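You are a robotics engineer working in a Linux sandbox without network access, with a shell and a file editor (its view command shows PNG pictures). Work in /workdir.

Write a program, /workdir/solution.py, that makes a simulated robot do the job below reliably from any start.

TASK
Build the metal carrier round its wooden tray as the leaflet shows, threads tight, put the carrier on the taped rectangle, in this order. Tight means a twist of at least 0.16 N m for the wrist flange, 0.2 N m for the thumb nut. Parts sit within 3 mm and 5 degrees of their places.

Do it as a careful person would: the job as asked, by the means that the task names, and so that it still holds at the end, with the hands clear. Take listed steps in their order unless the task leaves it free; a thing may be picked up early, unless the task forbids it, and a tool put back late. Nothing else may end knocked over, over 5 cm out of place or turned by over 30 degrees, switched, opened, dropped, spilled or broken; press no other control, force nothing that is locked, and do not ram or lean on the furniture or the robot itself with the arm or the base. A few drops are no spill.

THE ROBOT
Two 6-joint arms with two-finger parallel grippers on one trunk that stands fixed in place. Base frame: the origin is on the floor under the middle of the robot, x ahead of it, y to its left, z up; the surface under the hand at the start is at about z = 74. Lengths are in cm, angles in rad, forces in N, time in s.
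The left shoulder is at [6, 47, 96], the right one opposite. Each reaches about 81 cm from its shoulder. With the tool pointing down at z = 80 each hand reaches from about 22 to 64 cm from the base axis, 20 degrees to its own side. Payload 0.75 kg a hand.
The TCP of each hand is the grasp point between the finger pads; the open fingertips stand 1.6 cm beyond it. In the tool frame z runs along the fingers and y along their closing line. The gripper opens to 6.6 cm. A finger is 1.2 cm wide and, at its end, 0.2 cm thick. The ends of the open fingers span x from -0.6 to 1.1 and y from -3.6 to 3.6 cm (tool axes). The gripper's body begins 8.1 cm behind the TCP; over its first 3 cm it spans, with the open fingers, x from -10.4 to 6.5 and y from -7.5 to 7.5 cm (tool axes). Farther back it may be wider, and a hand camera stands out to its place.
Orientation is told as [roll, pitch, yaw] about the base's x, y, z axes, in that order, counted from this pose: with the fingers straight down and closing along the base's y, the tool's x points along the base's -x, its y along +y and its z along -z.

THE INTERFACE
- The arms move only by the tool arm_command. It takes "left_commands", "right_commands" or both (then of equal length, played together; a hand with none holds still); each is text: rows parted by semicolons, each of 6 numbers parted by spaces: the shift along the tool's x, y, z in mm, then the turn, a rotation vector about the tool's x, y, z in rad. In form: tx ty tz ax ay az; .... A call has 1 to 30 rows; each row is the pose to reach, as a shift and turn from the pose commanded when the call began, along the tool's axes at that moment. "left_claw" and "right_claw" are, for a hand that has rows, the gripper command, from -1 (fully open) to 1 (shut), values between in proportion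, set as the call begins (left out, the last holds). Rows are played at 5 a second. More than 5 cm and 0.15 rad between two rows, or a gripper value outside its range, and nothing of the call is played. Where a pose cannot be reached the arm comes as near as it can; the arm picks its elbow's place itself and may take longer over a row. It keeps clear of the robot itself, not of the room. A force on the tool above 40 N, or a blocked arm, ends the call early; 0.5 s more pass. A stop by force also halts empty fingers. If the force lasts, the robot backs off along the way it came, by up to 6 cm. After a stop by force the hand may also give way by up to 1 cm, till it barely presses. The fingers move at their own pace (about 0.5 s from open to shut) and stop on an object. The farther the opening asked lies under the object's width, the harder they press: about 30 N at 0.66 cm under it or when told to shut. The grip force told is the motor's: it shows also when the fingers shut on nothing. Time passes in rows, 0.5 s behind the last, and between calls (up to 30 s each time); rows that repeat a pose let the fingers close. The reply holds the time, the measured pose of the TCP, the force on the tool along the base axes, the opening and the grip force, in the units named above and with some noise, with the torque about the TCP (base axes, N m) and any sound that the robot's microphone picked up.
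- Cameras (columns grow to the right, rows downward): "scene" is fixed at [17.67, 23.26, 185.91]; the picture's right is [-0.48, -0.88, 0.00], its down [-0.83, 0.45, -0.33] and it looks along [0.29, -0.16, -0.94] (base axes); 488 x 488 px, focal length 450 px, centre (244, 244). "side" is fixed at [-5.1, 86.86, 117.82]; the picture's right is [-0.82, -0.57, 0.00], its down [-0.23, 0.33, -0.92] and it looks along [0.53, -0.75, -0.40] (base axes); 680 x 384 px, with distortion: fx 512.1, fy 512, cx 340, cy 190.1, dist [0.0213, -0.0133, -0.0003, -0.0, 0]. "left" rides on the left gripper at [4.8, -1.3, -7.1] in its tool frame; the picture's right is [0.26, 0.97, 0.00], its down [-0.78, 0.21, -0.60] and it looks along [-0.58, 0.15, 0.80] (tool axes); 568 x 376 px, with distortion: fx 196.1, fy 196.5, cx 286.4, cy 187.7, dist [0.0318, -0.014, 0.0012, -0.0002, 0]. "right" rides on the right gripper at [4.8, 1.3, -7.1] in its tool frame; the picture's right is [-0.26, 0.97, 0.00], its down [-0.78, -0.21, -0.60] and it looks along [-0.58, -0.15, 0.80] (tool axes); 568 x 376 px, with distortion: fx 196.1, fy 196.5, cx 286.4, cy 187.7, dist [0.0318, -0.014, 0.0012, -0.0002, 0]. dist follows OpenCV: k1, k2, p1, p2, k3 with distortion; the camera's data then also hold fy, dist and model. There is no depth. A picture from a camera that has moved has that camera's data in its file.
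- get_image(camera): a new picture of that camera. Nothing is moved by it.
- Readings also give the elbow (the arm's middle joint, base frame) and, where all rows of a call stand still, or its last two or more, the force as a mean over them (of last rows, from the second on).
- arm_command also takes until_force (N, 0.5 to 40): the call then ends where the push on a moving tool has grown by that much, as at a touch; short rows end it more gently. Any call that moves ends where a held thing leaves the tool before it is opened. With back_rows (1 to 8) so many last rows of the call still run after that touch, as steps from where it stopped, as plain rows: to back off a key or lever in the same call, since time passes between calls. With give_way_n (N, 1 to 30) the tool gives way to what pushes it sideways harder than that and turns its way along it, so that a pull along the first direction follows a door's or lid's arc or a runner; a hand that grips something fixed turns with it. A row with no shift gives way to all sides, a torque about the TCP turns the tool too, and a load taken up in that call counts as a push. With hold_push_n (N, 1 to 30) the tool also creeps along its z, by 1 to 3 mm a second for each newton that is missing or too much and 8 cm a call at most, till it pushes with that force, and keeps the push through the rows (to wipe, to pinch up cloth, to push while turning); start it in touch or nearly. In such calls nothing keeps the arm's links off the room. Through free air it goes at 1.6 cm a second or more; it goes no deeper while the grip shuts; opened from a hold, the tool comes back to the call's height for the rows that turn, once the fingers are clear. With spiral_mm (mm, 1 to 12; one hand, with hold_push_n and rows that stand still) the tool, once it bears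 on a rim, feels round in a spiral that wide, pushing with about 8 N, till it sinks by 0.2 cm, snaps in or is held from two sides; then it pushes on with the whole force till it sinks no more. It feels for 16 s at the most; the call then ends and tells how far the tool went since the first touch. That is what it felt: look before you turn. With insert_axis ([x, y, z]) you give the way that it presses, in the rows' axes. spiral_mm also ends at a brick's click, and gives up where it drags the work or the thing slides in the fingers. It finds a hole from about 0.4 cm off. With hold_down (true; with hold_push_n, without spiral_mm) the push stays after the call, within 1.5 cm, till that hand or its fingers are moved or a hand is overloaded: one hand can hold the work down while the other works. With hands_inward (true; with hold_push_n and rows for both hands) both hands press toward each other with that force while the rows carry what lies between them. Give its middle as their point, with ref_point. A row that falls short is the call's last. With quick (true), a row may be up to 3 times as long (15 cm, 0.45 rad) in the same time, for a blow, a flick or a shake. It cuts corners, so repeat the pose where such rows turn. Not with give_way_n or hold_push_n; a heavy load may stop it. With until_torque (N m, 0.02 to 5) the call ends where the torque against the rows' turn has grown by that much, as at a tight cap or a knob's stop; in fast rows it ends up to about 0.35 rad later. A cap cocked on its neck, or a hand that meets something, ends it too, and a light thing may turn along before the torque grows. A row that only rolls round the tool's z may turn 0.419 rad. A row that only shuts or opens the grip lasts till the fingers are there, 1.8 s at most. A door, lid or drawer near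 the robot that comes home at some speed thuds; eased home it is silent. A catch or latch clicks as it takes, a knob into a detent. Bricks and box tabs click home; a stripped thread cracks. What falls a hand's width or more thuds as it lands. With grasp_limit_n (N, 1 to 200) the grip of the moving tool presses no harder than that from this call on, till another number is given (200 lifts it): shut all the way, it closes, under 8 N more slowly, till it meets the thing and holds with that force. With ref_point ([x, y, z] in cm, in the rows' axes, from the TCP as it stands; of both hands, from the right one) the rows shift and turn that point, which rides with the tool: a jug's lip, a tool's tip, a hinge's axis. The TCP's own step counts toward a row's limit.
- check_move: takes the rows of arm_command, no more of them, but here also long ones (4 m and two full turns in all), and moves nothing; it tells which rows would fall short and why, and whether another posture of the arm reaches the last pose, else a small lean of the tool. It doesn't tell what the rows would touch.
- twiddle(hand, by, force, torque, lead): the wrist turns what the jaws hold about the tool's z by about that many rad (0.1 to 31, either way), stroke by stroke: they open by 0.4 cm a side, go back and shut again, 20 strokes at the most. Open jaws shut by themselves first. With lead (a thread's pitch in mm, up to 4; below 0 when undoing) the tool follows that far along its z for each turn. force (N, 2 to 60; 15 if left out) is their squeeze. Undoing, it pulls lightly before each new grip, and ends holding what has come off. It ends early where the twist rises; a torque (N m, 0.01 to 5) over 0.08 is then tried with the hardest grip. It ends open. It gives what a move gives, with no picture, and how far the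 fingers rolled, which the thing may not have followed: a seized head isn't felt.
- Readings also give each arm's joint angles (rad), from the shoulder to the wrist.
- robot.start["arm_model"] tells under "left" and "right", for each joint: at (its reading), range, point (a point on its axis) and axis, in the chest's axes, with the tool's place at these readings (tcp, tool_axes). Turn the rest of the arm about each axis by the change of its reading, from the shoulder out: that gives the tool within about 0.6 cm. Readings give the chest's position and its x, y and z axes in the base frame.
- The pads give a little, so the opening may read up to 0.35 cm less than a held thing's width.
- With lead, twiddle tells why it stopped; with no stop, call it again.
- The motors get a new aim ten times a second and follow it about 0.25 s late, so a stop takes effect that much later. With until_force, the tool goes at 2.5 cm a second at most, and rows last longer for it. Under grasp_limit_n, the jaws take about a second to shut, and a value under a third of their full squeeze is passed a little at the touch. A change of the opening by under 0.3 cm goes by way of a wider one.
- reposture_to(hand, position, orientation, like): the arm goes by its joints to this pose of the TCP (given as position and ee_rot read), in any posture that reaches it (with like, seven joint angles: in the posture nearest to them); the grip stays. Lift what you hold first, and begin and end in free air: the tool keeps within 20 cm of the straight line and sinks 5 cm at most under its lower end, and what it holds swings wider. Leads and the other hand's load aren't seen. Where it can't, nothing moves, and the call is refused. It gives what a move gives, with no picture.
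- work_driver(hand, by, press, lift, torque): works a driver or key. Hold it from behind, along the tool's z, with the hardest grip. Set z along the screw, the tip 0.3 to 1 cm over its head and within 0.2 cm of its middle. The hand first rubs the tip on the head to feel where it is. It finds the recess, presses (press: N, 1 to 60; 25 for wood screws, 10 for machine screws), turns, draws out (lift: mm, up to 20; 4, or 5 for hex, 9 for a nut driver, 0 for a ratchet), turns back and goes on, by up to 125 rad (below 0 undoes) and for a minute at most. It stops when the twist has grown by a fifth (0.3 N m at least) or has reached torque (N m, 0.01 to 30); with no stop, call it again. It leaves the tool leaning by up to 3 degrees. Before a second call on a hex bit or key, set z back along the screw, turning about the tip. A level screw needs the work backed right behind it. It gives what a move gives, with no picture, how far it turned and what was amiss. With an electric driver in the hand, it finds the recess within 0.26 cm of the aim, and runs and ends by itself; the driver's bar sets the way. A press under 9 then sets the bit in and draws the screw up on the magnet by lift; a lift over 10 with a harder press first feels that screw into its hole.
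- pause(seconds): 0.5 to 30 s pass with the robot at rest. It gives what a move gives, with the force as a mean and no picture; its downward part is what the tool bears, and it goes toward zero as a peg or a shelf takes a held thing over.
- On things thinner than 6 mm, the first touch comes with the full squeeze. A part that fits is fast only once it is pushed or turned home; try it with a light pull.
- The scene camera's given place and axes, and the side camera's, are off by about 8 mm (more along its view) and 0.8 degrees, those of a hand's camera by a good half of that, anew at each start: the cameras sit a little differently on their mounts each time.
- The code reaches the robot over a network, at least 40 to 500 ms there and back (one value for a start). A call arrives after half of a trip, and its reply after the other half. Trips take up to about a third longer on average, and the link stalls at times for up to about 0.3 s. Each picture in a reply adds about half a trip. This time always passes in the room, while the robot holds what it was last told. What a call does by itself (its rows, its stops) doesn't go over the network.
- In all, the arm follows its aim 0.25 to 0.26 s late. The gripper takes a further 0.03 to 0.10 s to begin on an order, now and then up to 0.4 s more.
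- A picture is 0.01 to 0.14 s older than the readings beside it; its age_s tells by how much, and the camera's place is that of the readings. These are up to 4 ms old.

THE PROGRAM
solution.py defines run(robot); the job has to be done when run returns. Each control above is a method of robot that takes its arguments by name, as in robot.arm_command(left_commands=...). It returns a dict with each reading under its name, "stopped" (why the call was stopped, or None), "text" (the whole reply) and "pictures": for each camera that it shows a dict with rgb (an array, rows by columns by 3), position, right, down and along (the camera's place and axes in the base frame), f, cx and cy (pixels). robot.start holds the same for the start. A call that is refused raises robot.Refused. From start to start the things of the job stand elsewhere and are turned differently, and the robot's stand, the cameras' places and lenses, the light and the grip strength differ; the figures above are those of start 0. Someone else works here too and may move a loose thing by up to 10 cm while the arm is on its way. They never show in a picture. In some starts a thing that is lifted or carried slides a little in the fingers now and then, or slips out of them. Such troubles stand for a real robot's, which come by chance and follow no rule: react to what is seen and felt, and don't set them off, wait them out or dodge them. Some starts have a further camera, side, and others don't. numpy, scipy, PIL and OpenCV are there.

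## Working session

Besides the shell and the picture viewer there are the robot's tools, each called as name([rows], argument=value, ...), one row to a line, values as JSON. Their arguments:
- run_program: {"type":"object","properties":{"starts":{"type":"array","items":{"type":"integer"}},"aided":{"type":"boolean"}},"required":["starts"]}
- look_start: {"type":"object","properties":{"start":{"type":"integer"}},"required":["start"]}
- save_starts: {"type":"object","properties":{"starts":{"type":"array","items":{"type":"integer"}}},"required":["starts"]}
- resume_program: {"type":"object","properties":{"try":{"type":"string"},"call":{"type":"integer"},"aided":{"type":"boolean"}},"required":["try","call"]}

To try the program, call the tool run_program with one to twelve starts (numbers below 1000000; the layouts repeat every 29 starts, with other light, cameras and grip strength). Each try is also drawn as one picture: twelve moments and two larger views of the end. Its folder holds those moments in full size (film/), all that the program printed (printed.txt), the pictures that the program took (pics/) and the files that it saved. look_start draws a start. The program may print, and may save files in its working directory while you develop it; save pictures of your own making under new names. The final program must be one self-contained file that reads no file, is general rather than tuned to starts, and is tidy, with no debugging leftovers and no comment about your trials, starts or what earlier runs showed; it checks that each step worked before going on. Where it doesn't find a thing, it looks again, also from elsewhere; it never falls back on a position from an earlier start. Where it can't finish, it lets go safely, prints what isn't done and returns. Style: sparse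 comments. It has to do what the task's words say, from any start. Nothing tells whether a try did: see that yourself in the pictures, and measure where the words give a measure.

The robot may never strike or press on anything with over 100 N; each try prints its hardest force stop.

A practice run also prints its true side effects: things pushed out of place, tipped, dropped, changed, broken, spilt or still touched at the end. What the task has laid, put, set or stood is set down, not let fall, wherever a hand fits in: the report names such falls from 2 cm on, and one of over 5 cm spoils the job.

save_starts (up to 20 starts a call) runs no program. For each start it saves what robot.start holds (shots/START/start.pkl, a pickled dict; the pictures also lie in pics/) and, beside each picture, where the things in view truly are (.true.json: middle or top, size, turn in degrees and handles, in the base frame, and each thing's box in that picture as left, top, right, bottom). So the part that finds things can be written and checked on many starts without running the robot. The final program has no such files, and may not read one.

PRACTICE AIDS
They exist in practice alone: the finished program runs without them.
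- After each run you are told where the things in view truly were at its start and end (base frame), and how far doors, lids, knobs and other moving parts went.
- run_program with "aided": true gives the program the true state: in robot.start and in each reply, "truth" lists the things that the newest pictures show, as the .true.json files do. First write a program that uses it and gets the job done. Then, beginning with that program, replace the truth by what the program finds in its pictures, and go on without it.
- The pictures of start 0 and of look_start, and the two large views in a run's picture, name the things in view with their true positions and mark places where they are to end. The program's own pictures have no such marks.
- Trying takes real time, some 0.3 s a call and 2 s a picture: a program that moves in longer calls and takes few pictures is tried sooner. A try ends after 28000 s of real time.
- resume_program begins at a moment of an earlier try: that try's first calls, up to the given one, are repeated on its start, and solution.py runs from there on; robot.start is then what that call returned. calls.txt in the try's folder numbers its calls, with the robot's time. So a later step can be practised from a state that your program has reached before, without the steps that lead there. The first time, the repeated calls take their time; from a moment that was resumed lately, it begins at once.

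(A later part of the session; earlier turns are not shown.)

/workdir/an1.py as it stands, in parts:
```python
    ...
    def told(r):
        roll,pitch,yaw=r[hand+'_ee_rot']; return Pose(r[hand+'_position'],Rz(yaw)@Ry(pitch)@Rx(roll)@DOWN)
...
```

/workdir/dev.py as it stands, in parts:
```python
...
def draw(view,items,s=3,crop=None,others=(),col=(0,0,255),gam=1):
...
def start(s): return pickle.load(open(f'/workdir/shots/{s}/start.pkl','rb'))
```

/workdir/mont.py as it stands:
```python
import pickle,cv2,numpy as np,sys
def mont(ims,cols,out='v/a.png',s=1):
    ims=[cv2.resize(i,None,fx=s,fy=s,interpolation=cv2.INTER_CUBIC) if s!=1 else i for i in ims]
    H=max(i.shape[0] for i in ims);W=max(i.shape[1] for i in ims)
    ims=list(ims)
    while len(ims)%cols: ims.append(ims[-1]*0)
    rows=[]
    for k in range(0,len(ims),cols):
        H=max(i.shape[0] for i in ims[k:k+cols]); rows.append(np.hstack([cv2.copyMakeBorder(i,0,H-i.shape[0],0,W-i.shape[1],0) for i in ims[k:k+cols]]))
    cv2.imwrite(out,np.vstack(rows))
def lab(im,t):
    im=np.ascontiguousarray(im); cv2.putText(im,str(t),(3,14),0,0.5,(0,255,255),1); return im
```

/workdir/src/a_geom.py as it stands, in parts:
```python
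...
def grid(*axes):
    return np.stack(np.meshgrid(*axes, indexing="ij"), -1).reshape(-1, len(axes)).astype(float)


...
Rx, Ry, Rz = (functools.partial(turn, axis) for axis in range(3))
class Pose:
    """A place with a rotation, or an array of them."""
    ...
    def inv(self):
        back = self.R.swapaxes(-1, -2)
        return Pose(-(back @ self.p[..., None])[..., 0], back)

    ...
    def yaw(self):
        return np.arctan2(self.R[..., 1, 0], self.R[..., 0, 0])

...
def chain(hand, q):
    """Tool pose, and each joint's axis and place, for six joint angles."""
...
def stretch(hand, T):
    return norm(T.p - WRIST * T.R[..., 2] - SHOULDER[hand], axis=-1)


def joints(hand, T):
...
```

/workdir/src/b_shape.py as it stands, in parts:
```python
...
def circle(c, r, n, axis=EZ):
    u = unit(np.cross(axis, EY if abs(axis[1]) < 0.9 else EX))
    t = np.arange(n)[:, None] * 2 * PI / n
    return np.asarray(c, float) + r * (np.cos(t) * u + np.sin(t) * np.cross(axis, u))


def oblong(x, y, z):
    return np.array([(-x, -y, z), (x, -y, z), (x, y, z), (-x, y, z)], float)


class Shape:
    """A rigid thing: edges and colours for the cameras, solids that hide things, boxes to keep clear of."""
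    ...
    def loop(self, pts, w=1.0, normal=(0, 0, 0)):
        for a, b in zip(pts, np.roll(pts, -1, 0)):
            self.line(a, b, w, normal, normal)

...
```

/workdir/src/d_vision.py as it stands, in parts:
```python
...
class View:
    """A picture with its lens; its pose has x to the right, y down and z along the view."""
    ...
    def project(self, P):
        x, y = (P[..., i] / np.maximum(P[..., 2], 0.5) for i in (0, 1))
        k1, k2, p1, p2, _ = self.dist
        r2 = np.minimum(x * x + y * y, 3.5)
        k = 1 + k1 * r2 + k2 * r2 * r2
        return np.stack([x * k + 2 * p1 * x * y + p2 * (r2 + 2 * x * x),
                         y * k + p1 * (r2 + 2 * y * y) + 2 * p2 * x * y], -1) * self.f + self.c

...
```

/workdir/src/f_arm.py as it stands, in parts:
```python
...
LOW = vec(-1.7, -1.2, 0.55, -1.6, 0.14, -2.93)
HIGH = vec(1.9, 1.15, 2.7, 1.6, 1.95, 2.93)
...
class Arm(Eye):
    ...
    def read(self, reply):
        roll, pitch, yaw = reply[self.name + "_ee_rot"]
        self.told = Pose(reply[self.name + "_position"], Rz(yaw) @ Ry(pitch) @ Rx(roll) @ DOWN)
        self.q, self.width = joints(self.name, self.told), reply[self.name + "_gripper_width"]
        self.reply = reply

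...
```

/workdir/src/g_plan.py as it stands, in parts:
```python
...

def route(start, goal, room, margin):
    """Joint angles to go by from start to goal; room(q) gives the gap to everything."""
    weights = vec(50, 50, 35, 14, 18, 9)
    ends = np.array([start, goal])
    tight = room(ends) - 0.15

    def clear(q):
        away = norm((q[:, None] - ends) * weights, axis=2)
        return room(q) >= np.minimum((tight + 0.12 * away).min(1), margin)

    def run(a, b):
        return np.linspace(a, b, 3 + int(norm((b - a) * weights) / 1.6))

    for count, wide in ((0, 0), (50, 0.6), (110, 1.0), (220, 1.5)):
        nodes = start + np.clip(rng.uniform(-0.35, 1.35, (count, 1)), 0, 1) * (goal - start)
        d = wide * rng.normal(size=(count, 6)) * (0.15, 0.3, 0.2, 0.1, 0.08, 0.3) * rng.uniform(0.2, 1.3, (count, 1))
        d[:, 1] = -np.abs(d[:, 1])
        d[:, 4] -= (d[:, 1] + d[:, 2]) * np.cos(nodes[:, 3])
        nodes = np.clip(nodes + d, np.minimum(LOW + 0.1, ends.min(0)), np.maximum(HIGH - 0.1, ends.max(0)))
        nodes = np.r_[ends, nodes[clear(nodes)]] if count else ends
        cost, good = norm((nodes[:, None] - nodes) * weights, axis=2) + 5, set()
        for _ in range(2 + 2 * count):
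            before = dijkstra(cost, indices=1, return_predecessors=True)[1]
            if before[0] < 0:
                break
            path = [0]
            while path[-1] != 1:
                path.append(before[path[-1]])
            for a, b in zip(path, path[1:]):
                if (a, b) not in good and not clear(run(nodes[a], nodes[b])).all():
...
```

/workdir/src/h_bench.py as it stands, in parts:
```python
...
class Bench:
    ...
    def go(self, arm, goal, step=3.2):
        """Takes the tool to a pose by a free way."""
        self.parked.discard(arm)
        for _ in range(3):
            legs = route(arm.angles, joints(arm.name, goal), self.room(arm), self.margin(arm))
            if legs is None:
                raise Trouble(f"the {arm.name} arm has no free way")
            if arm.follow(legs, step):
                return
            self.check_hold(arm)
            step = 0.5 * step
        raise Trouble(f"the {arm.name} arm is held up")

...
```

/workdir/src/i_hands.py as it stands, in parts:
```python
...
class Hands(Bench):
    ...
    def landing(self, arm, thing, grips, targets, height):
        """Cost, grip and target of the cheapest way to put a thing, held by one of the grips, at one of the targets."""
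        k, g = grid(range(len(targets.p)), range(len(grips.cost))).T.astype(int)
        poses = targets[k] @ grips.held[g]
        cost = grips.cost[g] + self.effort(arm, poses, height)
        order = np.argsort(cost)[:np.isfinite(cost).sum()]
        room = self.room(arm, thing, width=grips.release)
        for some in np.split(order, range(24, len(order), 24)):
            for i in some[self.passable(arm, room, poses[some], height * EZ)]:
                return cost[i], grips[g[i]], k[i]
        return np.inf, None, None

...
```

```bash
cd /workdir && export OMP_NUM_THREADS=1 && cat > ed.py <<'E'
def sub(f,a,b,n=1):
    f='/workdir/'+f; s=open(f).read(); assert a in s,(f,a); assert n==0 or s.count(a)==1,('many',f,a); open(f,'w').write(s.replace(a,b))
def between(f,a,b,new):
    f='/workdir/'+f; s=open(f).read(); i=s.index(a); j=s.index(b,i+1) if b else len(s); open(f,'w').write(s[:i]+new+s[j:])
E
python - <<'E'
from ed import *
sub('src/i_hands.py','width=grips.release)','width=grips.release - 0.35)')
sub('src/g_plan.py','def route(start, goal, room, margin):','def route(hand, start, goal, room, margin):')
sub('src/g_plan.py','''    for count, wide in ((0, 0), (50, 0.6), (110, 1.0), (220, 1.5)):
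''','''    tools = chain(hand, ends)[0][:, None]
    steps = np.r_[grid([0], [0], (2, 5, 9, 13, 17, 21, 26)), grid((-9, 0, 9), (-9, 0, 9), (1.5, 10, 20))]
    ladder = Pose(tools.p + steps @ Rz(tools.yaw[:, 0]).swapaxes(1, 2), tools.R)
    ladder = joints(hand, ladder[stretch(hand, ladder) < 58.5])
    ladder = ladder[np.all((ladder > LOW) & (ladder < HIGH), 1)]
    for count, wide in ((0, 0), (40, 0.6), (110, 1.0), (220, 1.5)):
''')
sub('src/g_plan.py','''        nodes = np.clip(nodes + d, np.minimum(LOW + 0.1, ends.min(0)), np.maximum(HIGH - 0.1, ends.max(0)))
''','''        nodes = np.r_[ladder, np.clip(nodes + d, np.minimum(LOW + 0.1, ends.min(0)), np.maximum(HIGH - 0.1, ends.max(0)))]
''')
sub('src/g_plan.py','range(2 + 2 * count)','range(2 + 6 * count)')
sub('src/h_bench.py','route(arm.angles,','route(arm.name, arm.angles,')
E
time python dry.py 2>&1 | sed 's/L:cart/c/g; s/L:plat/p/g; s/Trouble.*//' | sort -n
```

```text
0 cpu 17 t 610 maxs 58.2 | L:tray/45(1) | L:nut/-15(0) L:nut/25(1) L:coup/-15(0) R:carr(1) | S2(44,20,-119) c(0) c(0) c/-15(0) c(0) c(0) | p/-15(2) p/-15s12(7) | R:head/-15(0) L:head/-30(1) | L:nut(0) L:nut(0) | L:flan(4) | L:coup(0) L:coup/42(3) L:coup(0) | R:carr/15(1) |
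1 cpu 2 t 54 maxs 55.6 | L:tray/15(0) | L:carr(1) !neither hand gets at the carrier's handles FAIL room for building 
2 cpu 12 t 15 maxs 52.2 | L:tray/15(0) !the left arm has no free way FAIL the tray 
3 cpu 1 t 52 maxs 52.1 | L:tray/30(1) | L:nut(0) !neither hand gets at the carrier's handles FAIL room for building 
4 cpu 32 t 612 maxs 57.4 | L:tray(0) | R:head(0) L:carr(1) | S2(41,24,-90) c(0) c(0) c/-15(0) c(0) c(0) | p/15(1) p/15s-6(4) | L:head/30(1) | L:nut/-30(1) L:nut(0) R:nut/-15(0) L:nut(0) | L:flan/35(1) L:flan(0) | L:coup(2) R:coup/-30(1) L:coup(0) | R:carr/-15(2) |
5 cpu 6 t 31 maxs 56.5 | L:tray/45(1) | !there is no place to build the carrier FAIL room for building 
6 cpu 15 t 614 maxs 57.7 | L:tray/30(2) | L:nut(0) L:coup/-15(0) L:carr(1) | S2(34,9,33) c(0) c(0) c/-15(0) c(0) c(0) | p/-15(0) p/30(1) | R:head(0) L:head/-30(2) | L:nut(0) R:nut(0) L:nut(2) | L:flan/-15(0) L:flan(0) | L:coup/15(0) L:coup(0) R:coup/-30(1) L:coup(2) | !neither hand gets at the carrier's handles FAIL the carrier onto the rectangle 
7 cpu 10 t 509 maxs 58.1 | L:tray/30(1) | L:flan/15(0) R:carr(1) | S2(40,14,37) c(0) c(0) c/-15(0) c(0) c(0) | p(0) p/-15(1) | R:head/-30(2) L:head/45(2) | L:nut(2) R:nut(0) L:nut(1) | L:flan(0) | L:coup/25(1) L:coup(0) !the coupler cannot be fetched FAIL the couplers 
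8 cpu 20 t 630 maxs 57.2 | L:tray/-30(2) | L:carr(1) | S2(35,18,91) c(0) c(0) c/-15(0) c(0) c/-15(0) | p(1) ps12(6) | R:head(0) L:head/15(0) | L:nut/-30(1) L:nut(0) R:nut(0) L:nut(0) | L:flan(1) | L:coup/-30(1) L:coup(0) R:coup/25(0) L:coup(0) | R:carr(1) |
9 cpu 17 t 539 maxs 57.4 | L:tray/-45(2) | L:nut/-15(0) R:carr(1) | S2(42,13,-134) c(0) c(0) c/-15(0) c(0) c(0) | p/-15(1) p/30(3) | R:head/-15(1) L:head/45(2) | L:nut(0) R:nut(0) L:nut/25(1) L:nut(0) | L:flan/42(2) L:flan(0) | !the coupler cannot be fetched FAIL the couplers 
10 cpu 2 t 120 maxs 54.3 | L:nut/15(0) L:nut/-30(1) L:coup(0) R:carr/30(1) R:carr(2) !neither hand gets at the carrier's handles FAIL room for the tray 
11 cpu 14 t 104 maxs 56.6 | L:tray/15(1) | L:nut/35(2) R:carr/30(1) L:carr/30(2) !neither hand gets at the carrier's handles FAIL room for building 
12 cpu 32 t 653 maxs 56.3 | L:tray/-15(0) | L:nut(0) R:carr(1) | S2(35,16,-100) c(0) c(0) c/-15(0) c(0) c(0) | p(0) p/15(0) | R:head/-15(1) L:head/15(0) | L:nut(0) R:nut(0) L:nut(0) | L:flan/-30(1) L:flan(0) | L:coup/25(0) L:coup(0) R:coup/35(1) L:coup(0) | R:carr/15(1) |
13 cpu 6 t 33 maxs 54.7 | L:tray/30(1) | !there is no place to build the carrier FAIL room for building 
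14 cpu 29 t 631 maxs 54.9 | L:tray/30(1) | R:carr/15(1) | S2(35,15,-116) c(0) c(0) c/-15(0) c(0) c/15(0) | p(0) p/15(1) | R:head(0) L:head/30(1) | R:nut(0) L:nut(0) R:nut/-30(1) L:nut(0) | L:flan/-15(0) L:flan(0) | L:coup(0) L:coup/25(0) L:coup(0) | R:carr/30(2) |
15 cpu 1 t 0 maxs 0.0 | !there is no place to build the carrier FAIL room for the tray 
16 cpu 19 t 647 maxs 57.7 | L:tray/30(2) | L:nut/35(2) R:carr/15(1) | S2(35,13,-123) c(0) c(0) c/-15(0) c(0) c(0) | p(0) p(1) | R:head/15(1) L:head/30(1) | L:nut(0) L:nut/35(2) L:nut(0) | L:flan/25(1) L:flan(0) | L:coup/35(1) L:coup(0) R:coup/-30(1) L:coup(0) | R:carr/30(2) |
17 cpu 19 t 619 maxs 58.3 | L:tray(0) | L:carr/30(2) | S2(41,26,21) c(0) c(0) c/-15(0) c(0) c(0) | p/30(1) p/45(3) | R:head/15(5) L:head/-15(0) | L:nut/15(1) L:nut(0) R:nut/-15(0) L:nut(0) | L:flan/42(3) L:flan(0) | L:coup/-15(1) L:coup(0) L:coup/-30(1) L:coup(0) | !neither hand gets at the carrier's handles FAIL the carrier onto the rectangle 
18 cpu 19 t 610 maxs 57.5 | L:tray/45(2) | L:coup(0) R:carr(1) | S2(39,13,43) c(0) c(0) c/-15(0) c(0) c(0) | p/-30(1) p/30s-6(4) | R:head/15(0) L:head/-45(3) | L:nut/25(1) L:nut(0) R:nut(0) L:nut(1) | L:flan/42(2) L:flan(0) | L:coup(0) L:coup(0) | R:carr/30(3) |
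19 cpu 4 t 58 maxs 53.8 | L:flan/-15(0) L:nut/35(1) !the nut cannot be fetched FAIL room for the tray 
20 cpu 20 t 658 maxs 58.2 | L:tray/15(0) | L:nut(0) R:carr(1) | S2(41,18,-117) c(0) c(0) c/-15(0) c(0) c(0) | p/-15(0) p/30(2) | R:head/-45(3) L:head/-15(1) | L:nut(0) R:nut/-15(0) L:nut(0) | L:flan/35(1) L:flan(0) | L:coup/25(0) L:coup(0) L:coup/35(5) L:coup(0) | R:carr/15(1) |
21 cpu 1 t 0 maxs 0.0 | !there is no place to build the carrier FAIL room for the tray 
22 cpu 24 t 646 maxs 57.2 | L:tray(0) | L:carr(1) | S2(41,22,84) c(0) c(0) c/-15(0) c(0) c(0) | p/30(2) p/30s-12(7) | R:head/-30(1) L:head/-15(0) | R:nut/15(0) L:nut(0) R:nut/-15(0) L:nut(0) | L:flan/25(0) L:flan(0) | L:coup/35(1) L:coup(0) L:coup/35(3) L:coup(0) | R:carr(1) |
23 cpu 18 t 680 maxs 58.4 | L:tray/15(0) | R:carr/15(1) | S2(40,14,-134) c(0) c(0) c/-15(0) c(0) c(0) | ps18(7) ps29(12) | R:head(0) L:head/30(1) | R:nut(0) L:nut(1) R:nut(0) L:nut(1) | R:flan/-30(1) L:flan(1) | R:coup/35(1) L:coup(1) L:coup/-15(0) L:coup(0) | R:carr/30(3) |
24 cpu 14 t 651 maxs 58.0 | L:tray/30(2) | L:nut/15(0) R:carr/15(1) | S2(40,14,-133) c(0) c(0) c/-15(0) c(0) c(0) | p/-15(1) p/-30s6(4) | R:head/15(1) L:head/-30(1) | L:nut(0) R:nut/-15(0) L:nut(1) | R:flan/42(2) L:flan(1) | L:coup/-30(2) L:coup(0) L:coup/35(2) L:coup(0) | R:carr/30(3) |
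25 cpu 11 t 211 maxs 54.1 | L:tray/15(0) | L:nut(0) L:nut(0) L:nut(0) L:nut(0) L:nut(0) L:nut(0) L:nut(0) L:nut(0) L:nut(0) L:nut(0) L:nut(0) !the carrier does not get to its place FAIL room for building 
26 cpu 11 t 359 maxs 57.4 | L:tray/30(1) | L:coup(0) R:carr/30(2) | S2(35,12,-133) c(0) c(0) c/-15(0) c(0) c/15(0) | p(0) p(0) | R:head(0) L:head/30(1) | !the nut cannot be fetched FAIL the thumb nuts 
27 cpu 43 t 228 maxs 56.2 | L:tray/15(0) | L:nut(0) R:carr(1) | S2(35,20,-85) c(0) c(0) c/-15(0) c(0) c(0) !the left arm has no free way FAIL the cartridges 
28 cpu 53 t 657 maxs 58.1 | L:tray(0) | L:carr(1) | S2(35,16,-93) c(0) c(0) c/-15(0) c(0) c(0) | p(0) p/15(0) | R:head/15(1) L:head(2) | R:nut(0) L:nut(0) R:nut(0) L:nut(0) | L:flan/42(3) L:flan(0) | L:coup/-15(0) L:coup(0) L:coup/35(1) L:coup(0) | R:carr/15(1) |
real	4m5.776s
user	7m43.828s
sys	0m8.985s
```

```bash
cd /workdir && export OMP_NUM_THREADS=1 && python dry.py 1 3 6 10 11 17 5 13 15 21 7 9 19 26 >/dev/null 2>&1
```

```text
(no output)
```

View /workdir/v/a.png

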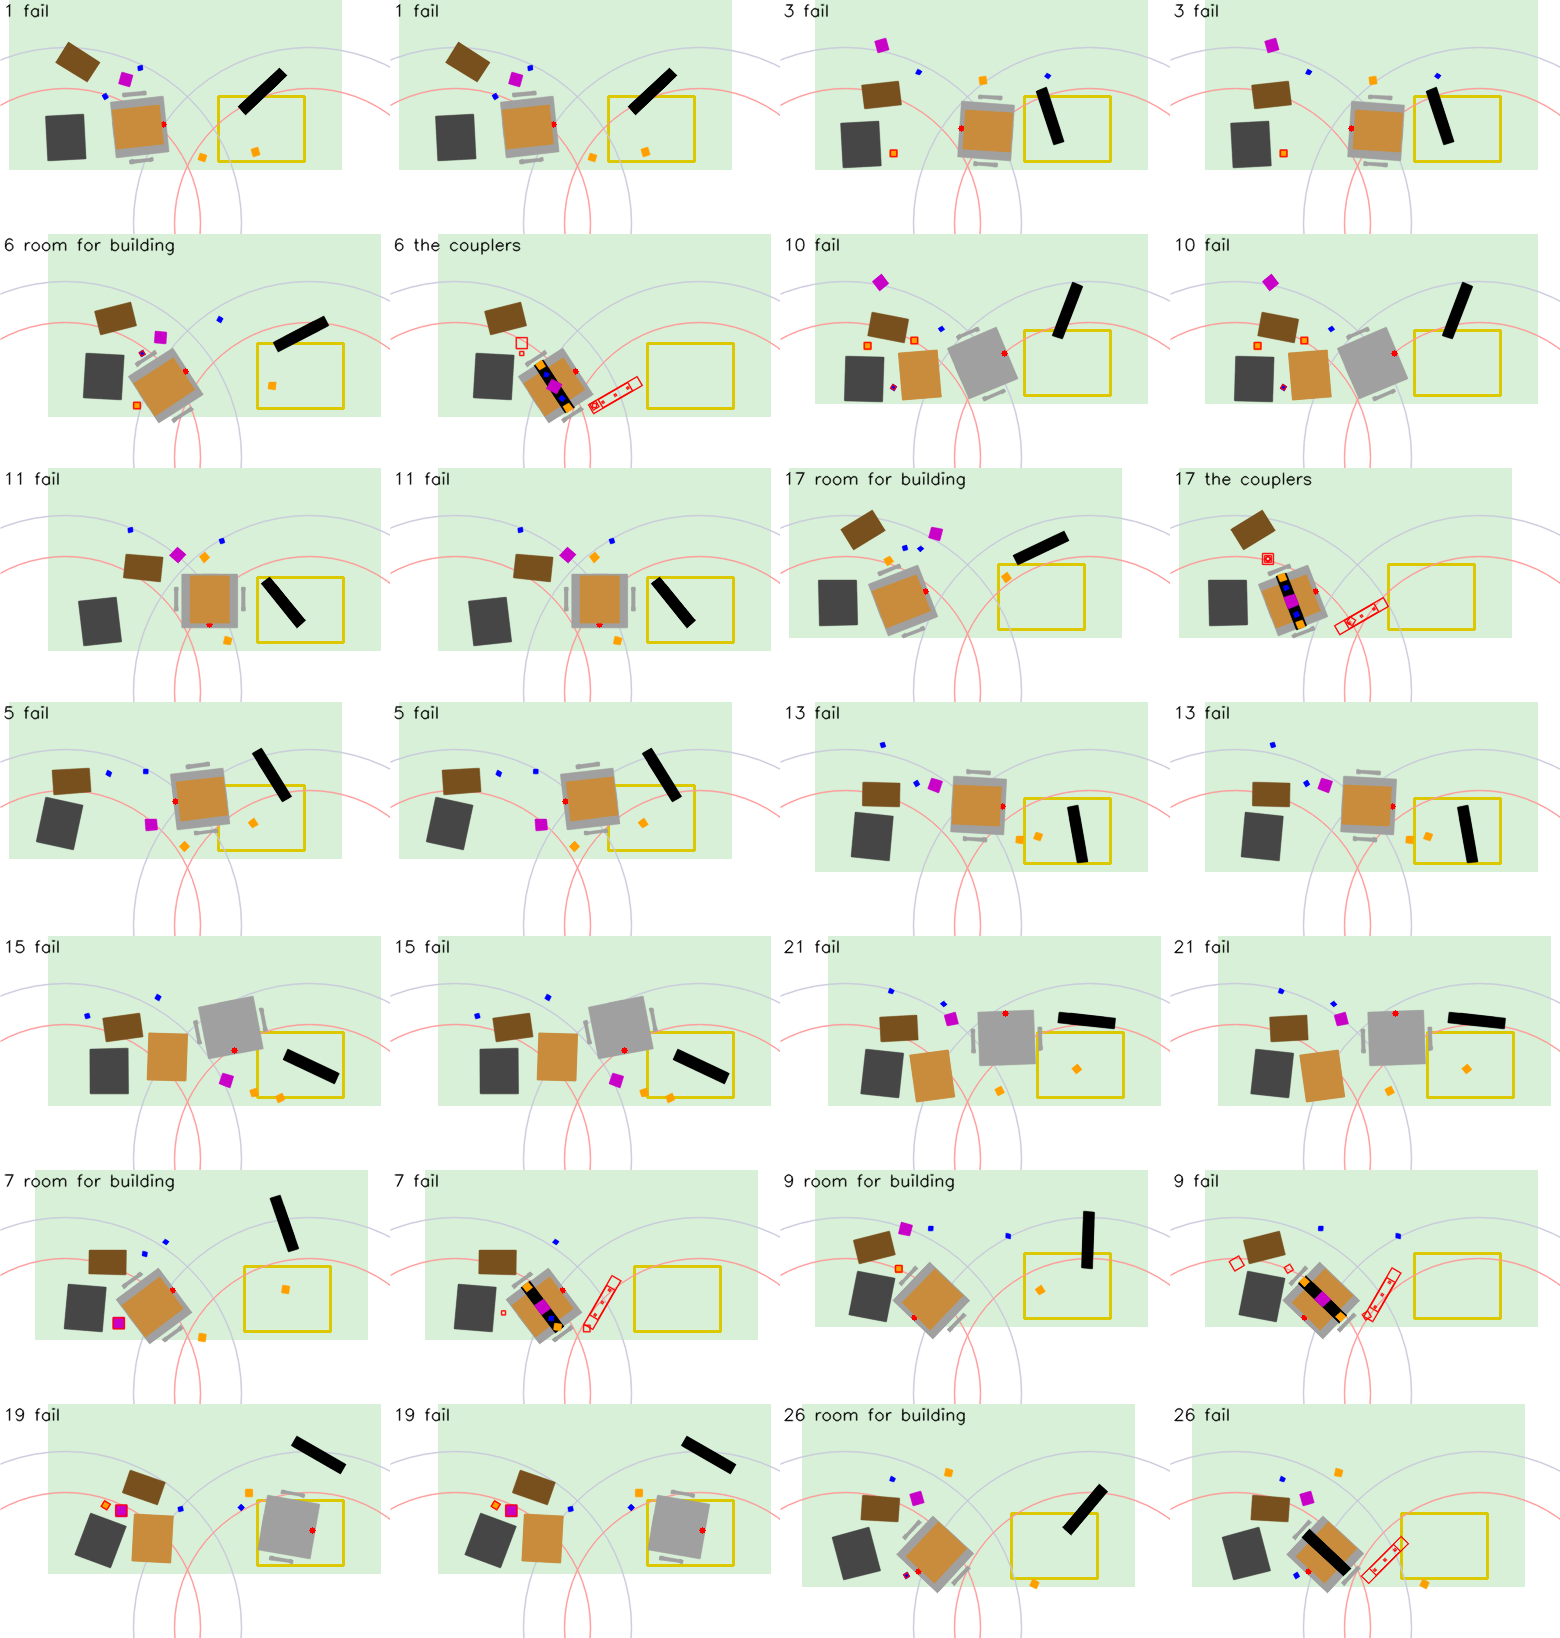

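```bash
cd /workdir && python - <<'E'
from dev import *
st=start(0); ims=[]
for s,c in ((0,'side'),(0,'scene'),(28,'scene'),(33,'scene')):
    v=View(start(s)['pictures'][c]); S=Shape()
    for z in (74,): S.loop(oblong(17.5,65,z))
    S.loop(oblong(17.5,65,84))
    im=draw(v,[],2,gam=.6)
    for z,col in ((74,(0,255,0)),(84,(0,0,255)),(64,(255,0,0))):
        P=np.c_[np.full(131,17.5),np.arange(-65,66),np.full(131,z)]; uv=v.project(v.told.inv(P))*2
        for u in uv: cv2.circle(im,tuple(u.astype(int)),1,col,-1)
    ims.append(im)
mont(ims,2,s=.7)
E
```

```text
(no output)
```

View /workdir/v/a.png

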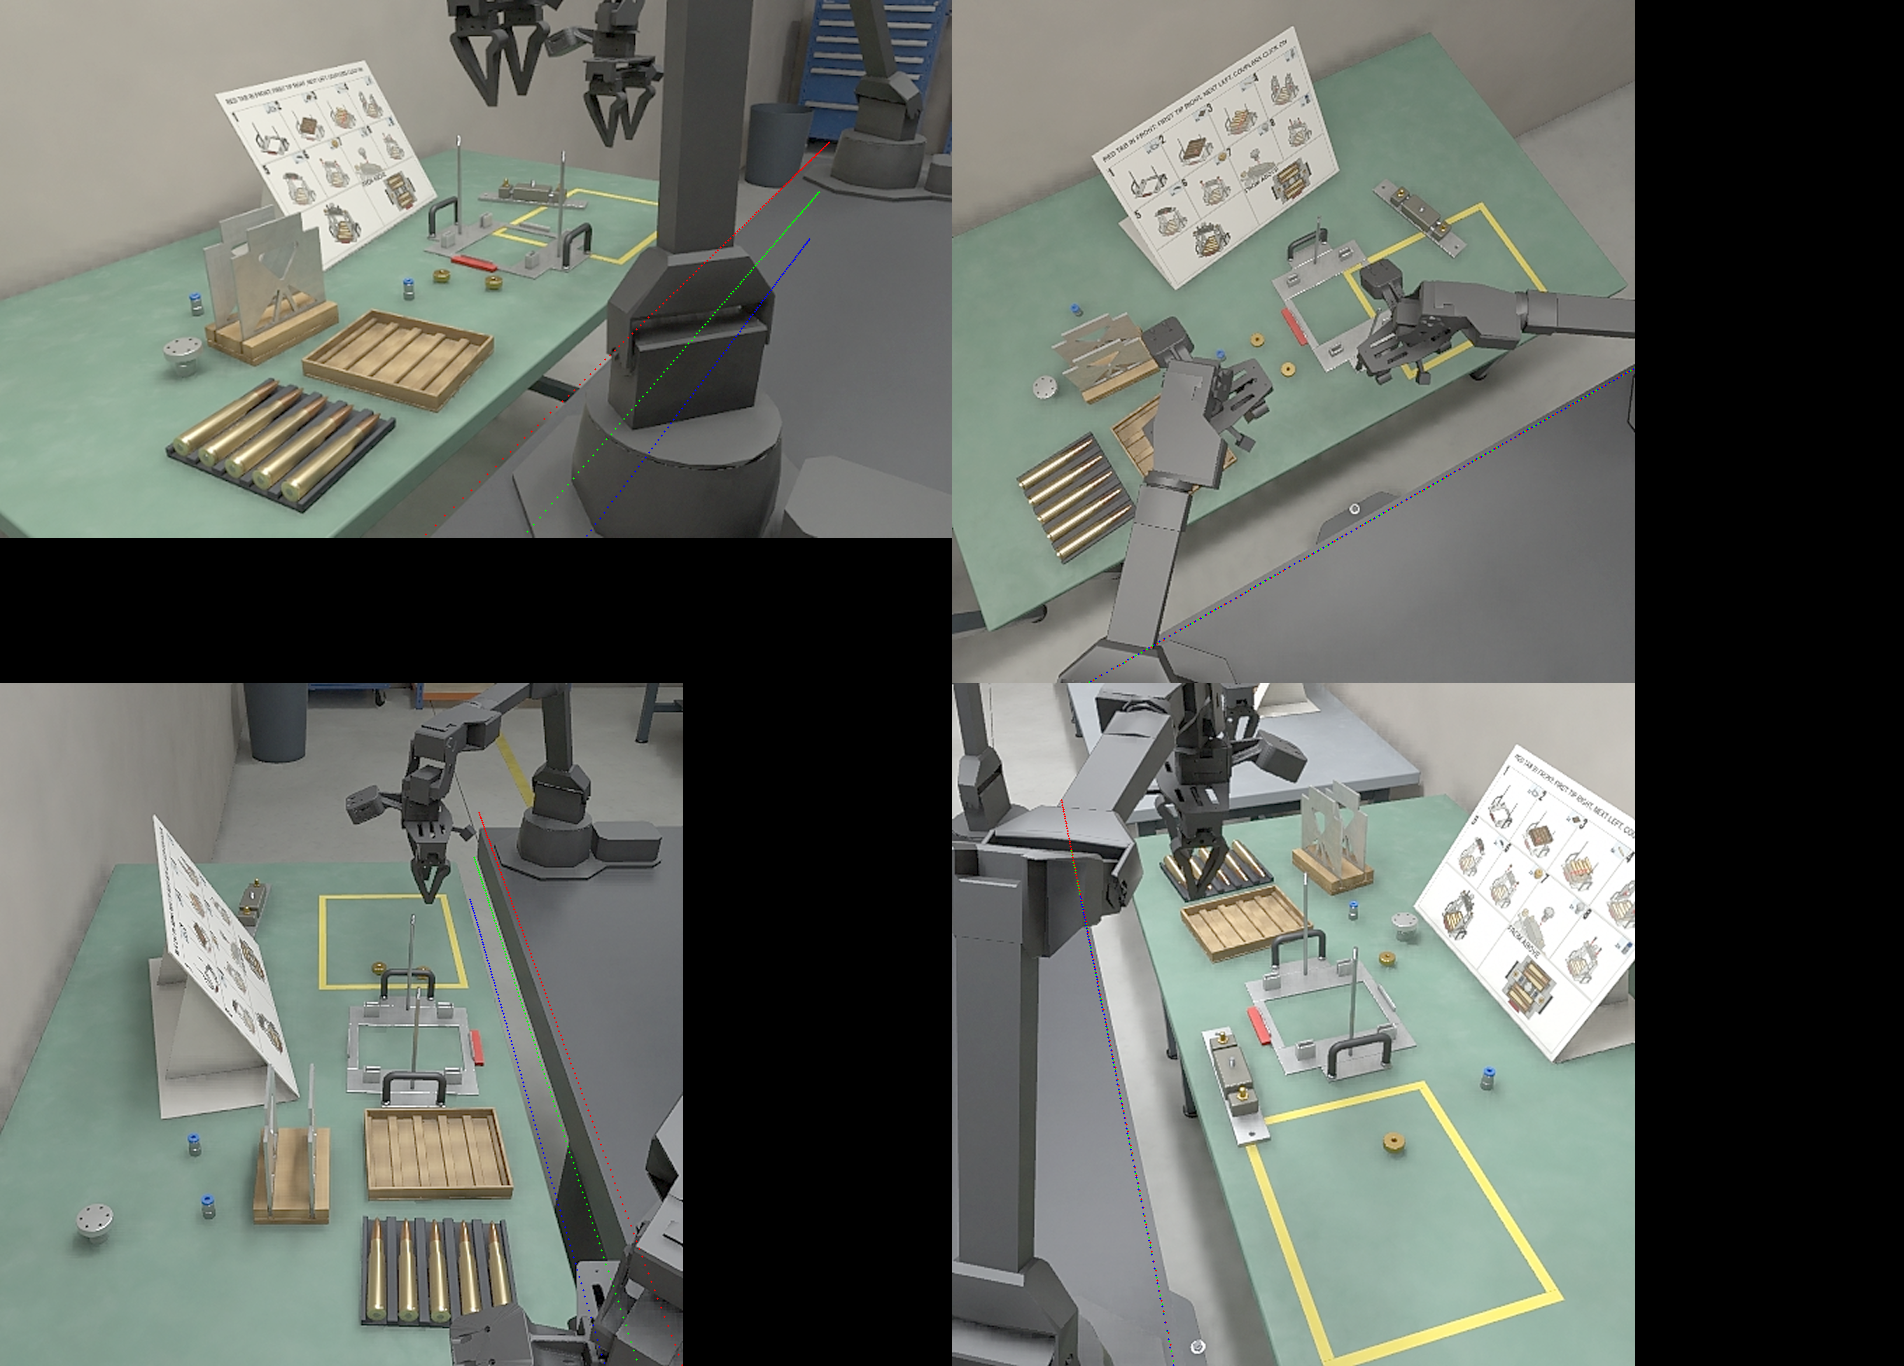

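```bash
cd /workdir && ls -la && wc -l src/*.py
```

```text
total 216
drwxr-xr-x 10 agent agent  4096 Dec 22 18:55 .
drwxr-xr-x 22 root  root   4096 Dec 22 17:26 ..
-rw-r--r--  1 agent agent  1335 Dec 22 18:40 an1.py
-rw-r--r--  1 agent agent  1730 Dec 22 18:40 an2.py
-rw-r--r--  1 agent agent  2707 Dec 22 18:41 an3.py
-rw-r--r--  1 agent agent  2288 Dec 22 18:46 an4.py
-rw-r--r--  1 agent agent  4163 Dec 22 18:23 ba.py
-rw-r--r--  1 agent agent   358 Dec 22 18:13 build.py
-rw-r--r--  1 agent agent  1100 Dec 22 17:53 cal1.py
-rw-r--r--  1 agent agent  1925 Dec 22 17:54 cal2.py
-rw-r--r--  1 agent agent   866 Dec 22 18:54 d1.py
-rw-r--r--  1 agent agent  2008 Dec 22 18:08 dev.py
-rw-r--r--  1 agent agent  3268 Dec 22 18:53 dry.py
drwxr-xr-x  2 agent agent  4096 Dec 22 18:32 dv
-rw-r--r--  1 agent agent   304 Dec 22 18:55 ed.py
-rw-r--r--  1 agent agent  1489 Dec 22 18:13 fake.py
-rw-r--r--  1 agent agent  1812 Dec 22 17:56 fcal.py
-rw-r--r--  1 agent agent  2183 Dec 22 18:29 lay.py
-rw-r--r--  1 agent agent   648 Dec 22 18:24 mont.py
drwxr-xr-x  4 agent agent  4096 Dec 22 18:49 old
drwxr-xr-x  2 agent agent  4096 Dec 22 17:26 pics
-rw-r--r--  1 agent agent  3220 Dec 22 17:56 pm.py
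drwxr-xr-x 14 agent agent  4096 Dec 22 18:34 runs
drwxr-xr-x 42 agent agent  4096 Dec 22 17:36 shots
-rw-r--r--  1 agent agent 68667 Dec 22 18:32 solution.py
drwxr-xr-x  2 agent agent  4096 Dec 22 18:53 src
drwxr-xr-x  3 agent agent  4096 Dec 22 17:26 start0
-rw-r--r--  1 agent agent  1000 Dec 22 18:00 t1.py
-rw-r--r--  1 agent agent   507 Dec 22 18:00 t2.py
-rw-r--r--  1 agent agent   810 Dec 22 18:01 t3.py
-rw-r--r--  1 agent agent  1296 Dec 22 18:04 t4.py
-rw-r--r--  1 agent agent  1166 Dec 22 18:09 t5.py
-rw-r--r--  1 agent agent   360 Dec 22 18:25 t6.py
-rw-r--r--  1 agent agent  1270 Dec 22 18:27 t7.py
-rw-r--r--  1 agent agent  1017 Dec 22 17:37 tr.py
drwxr-xr-x  2 agent agent  4096 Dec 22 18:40 v
  161 src/a_geom.py
  129 src/b_shape.py
  217 src/c_parts.py
  207 src/d_vision.py
  114 src/e_world.py
  175 src/f_arm.py
   86 src/g_plan.py
  350 src/h_bench.py
  203 src/i_hands.py
  184 src/j_carrier.py
  239 src/k_job.py
 2065 total
```

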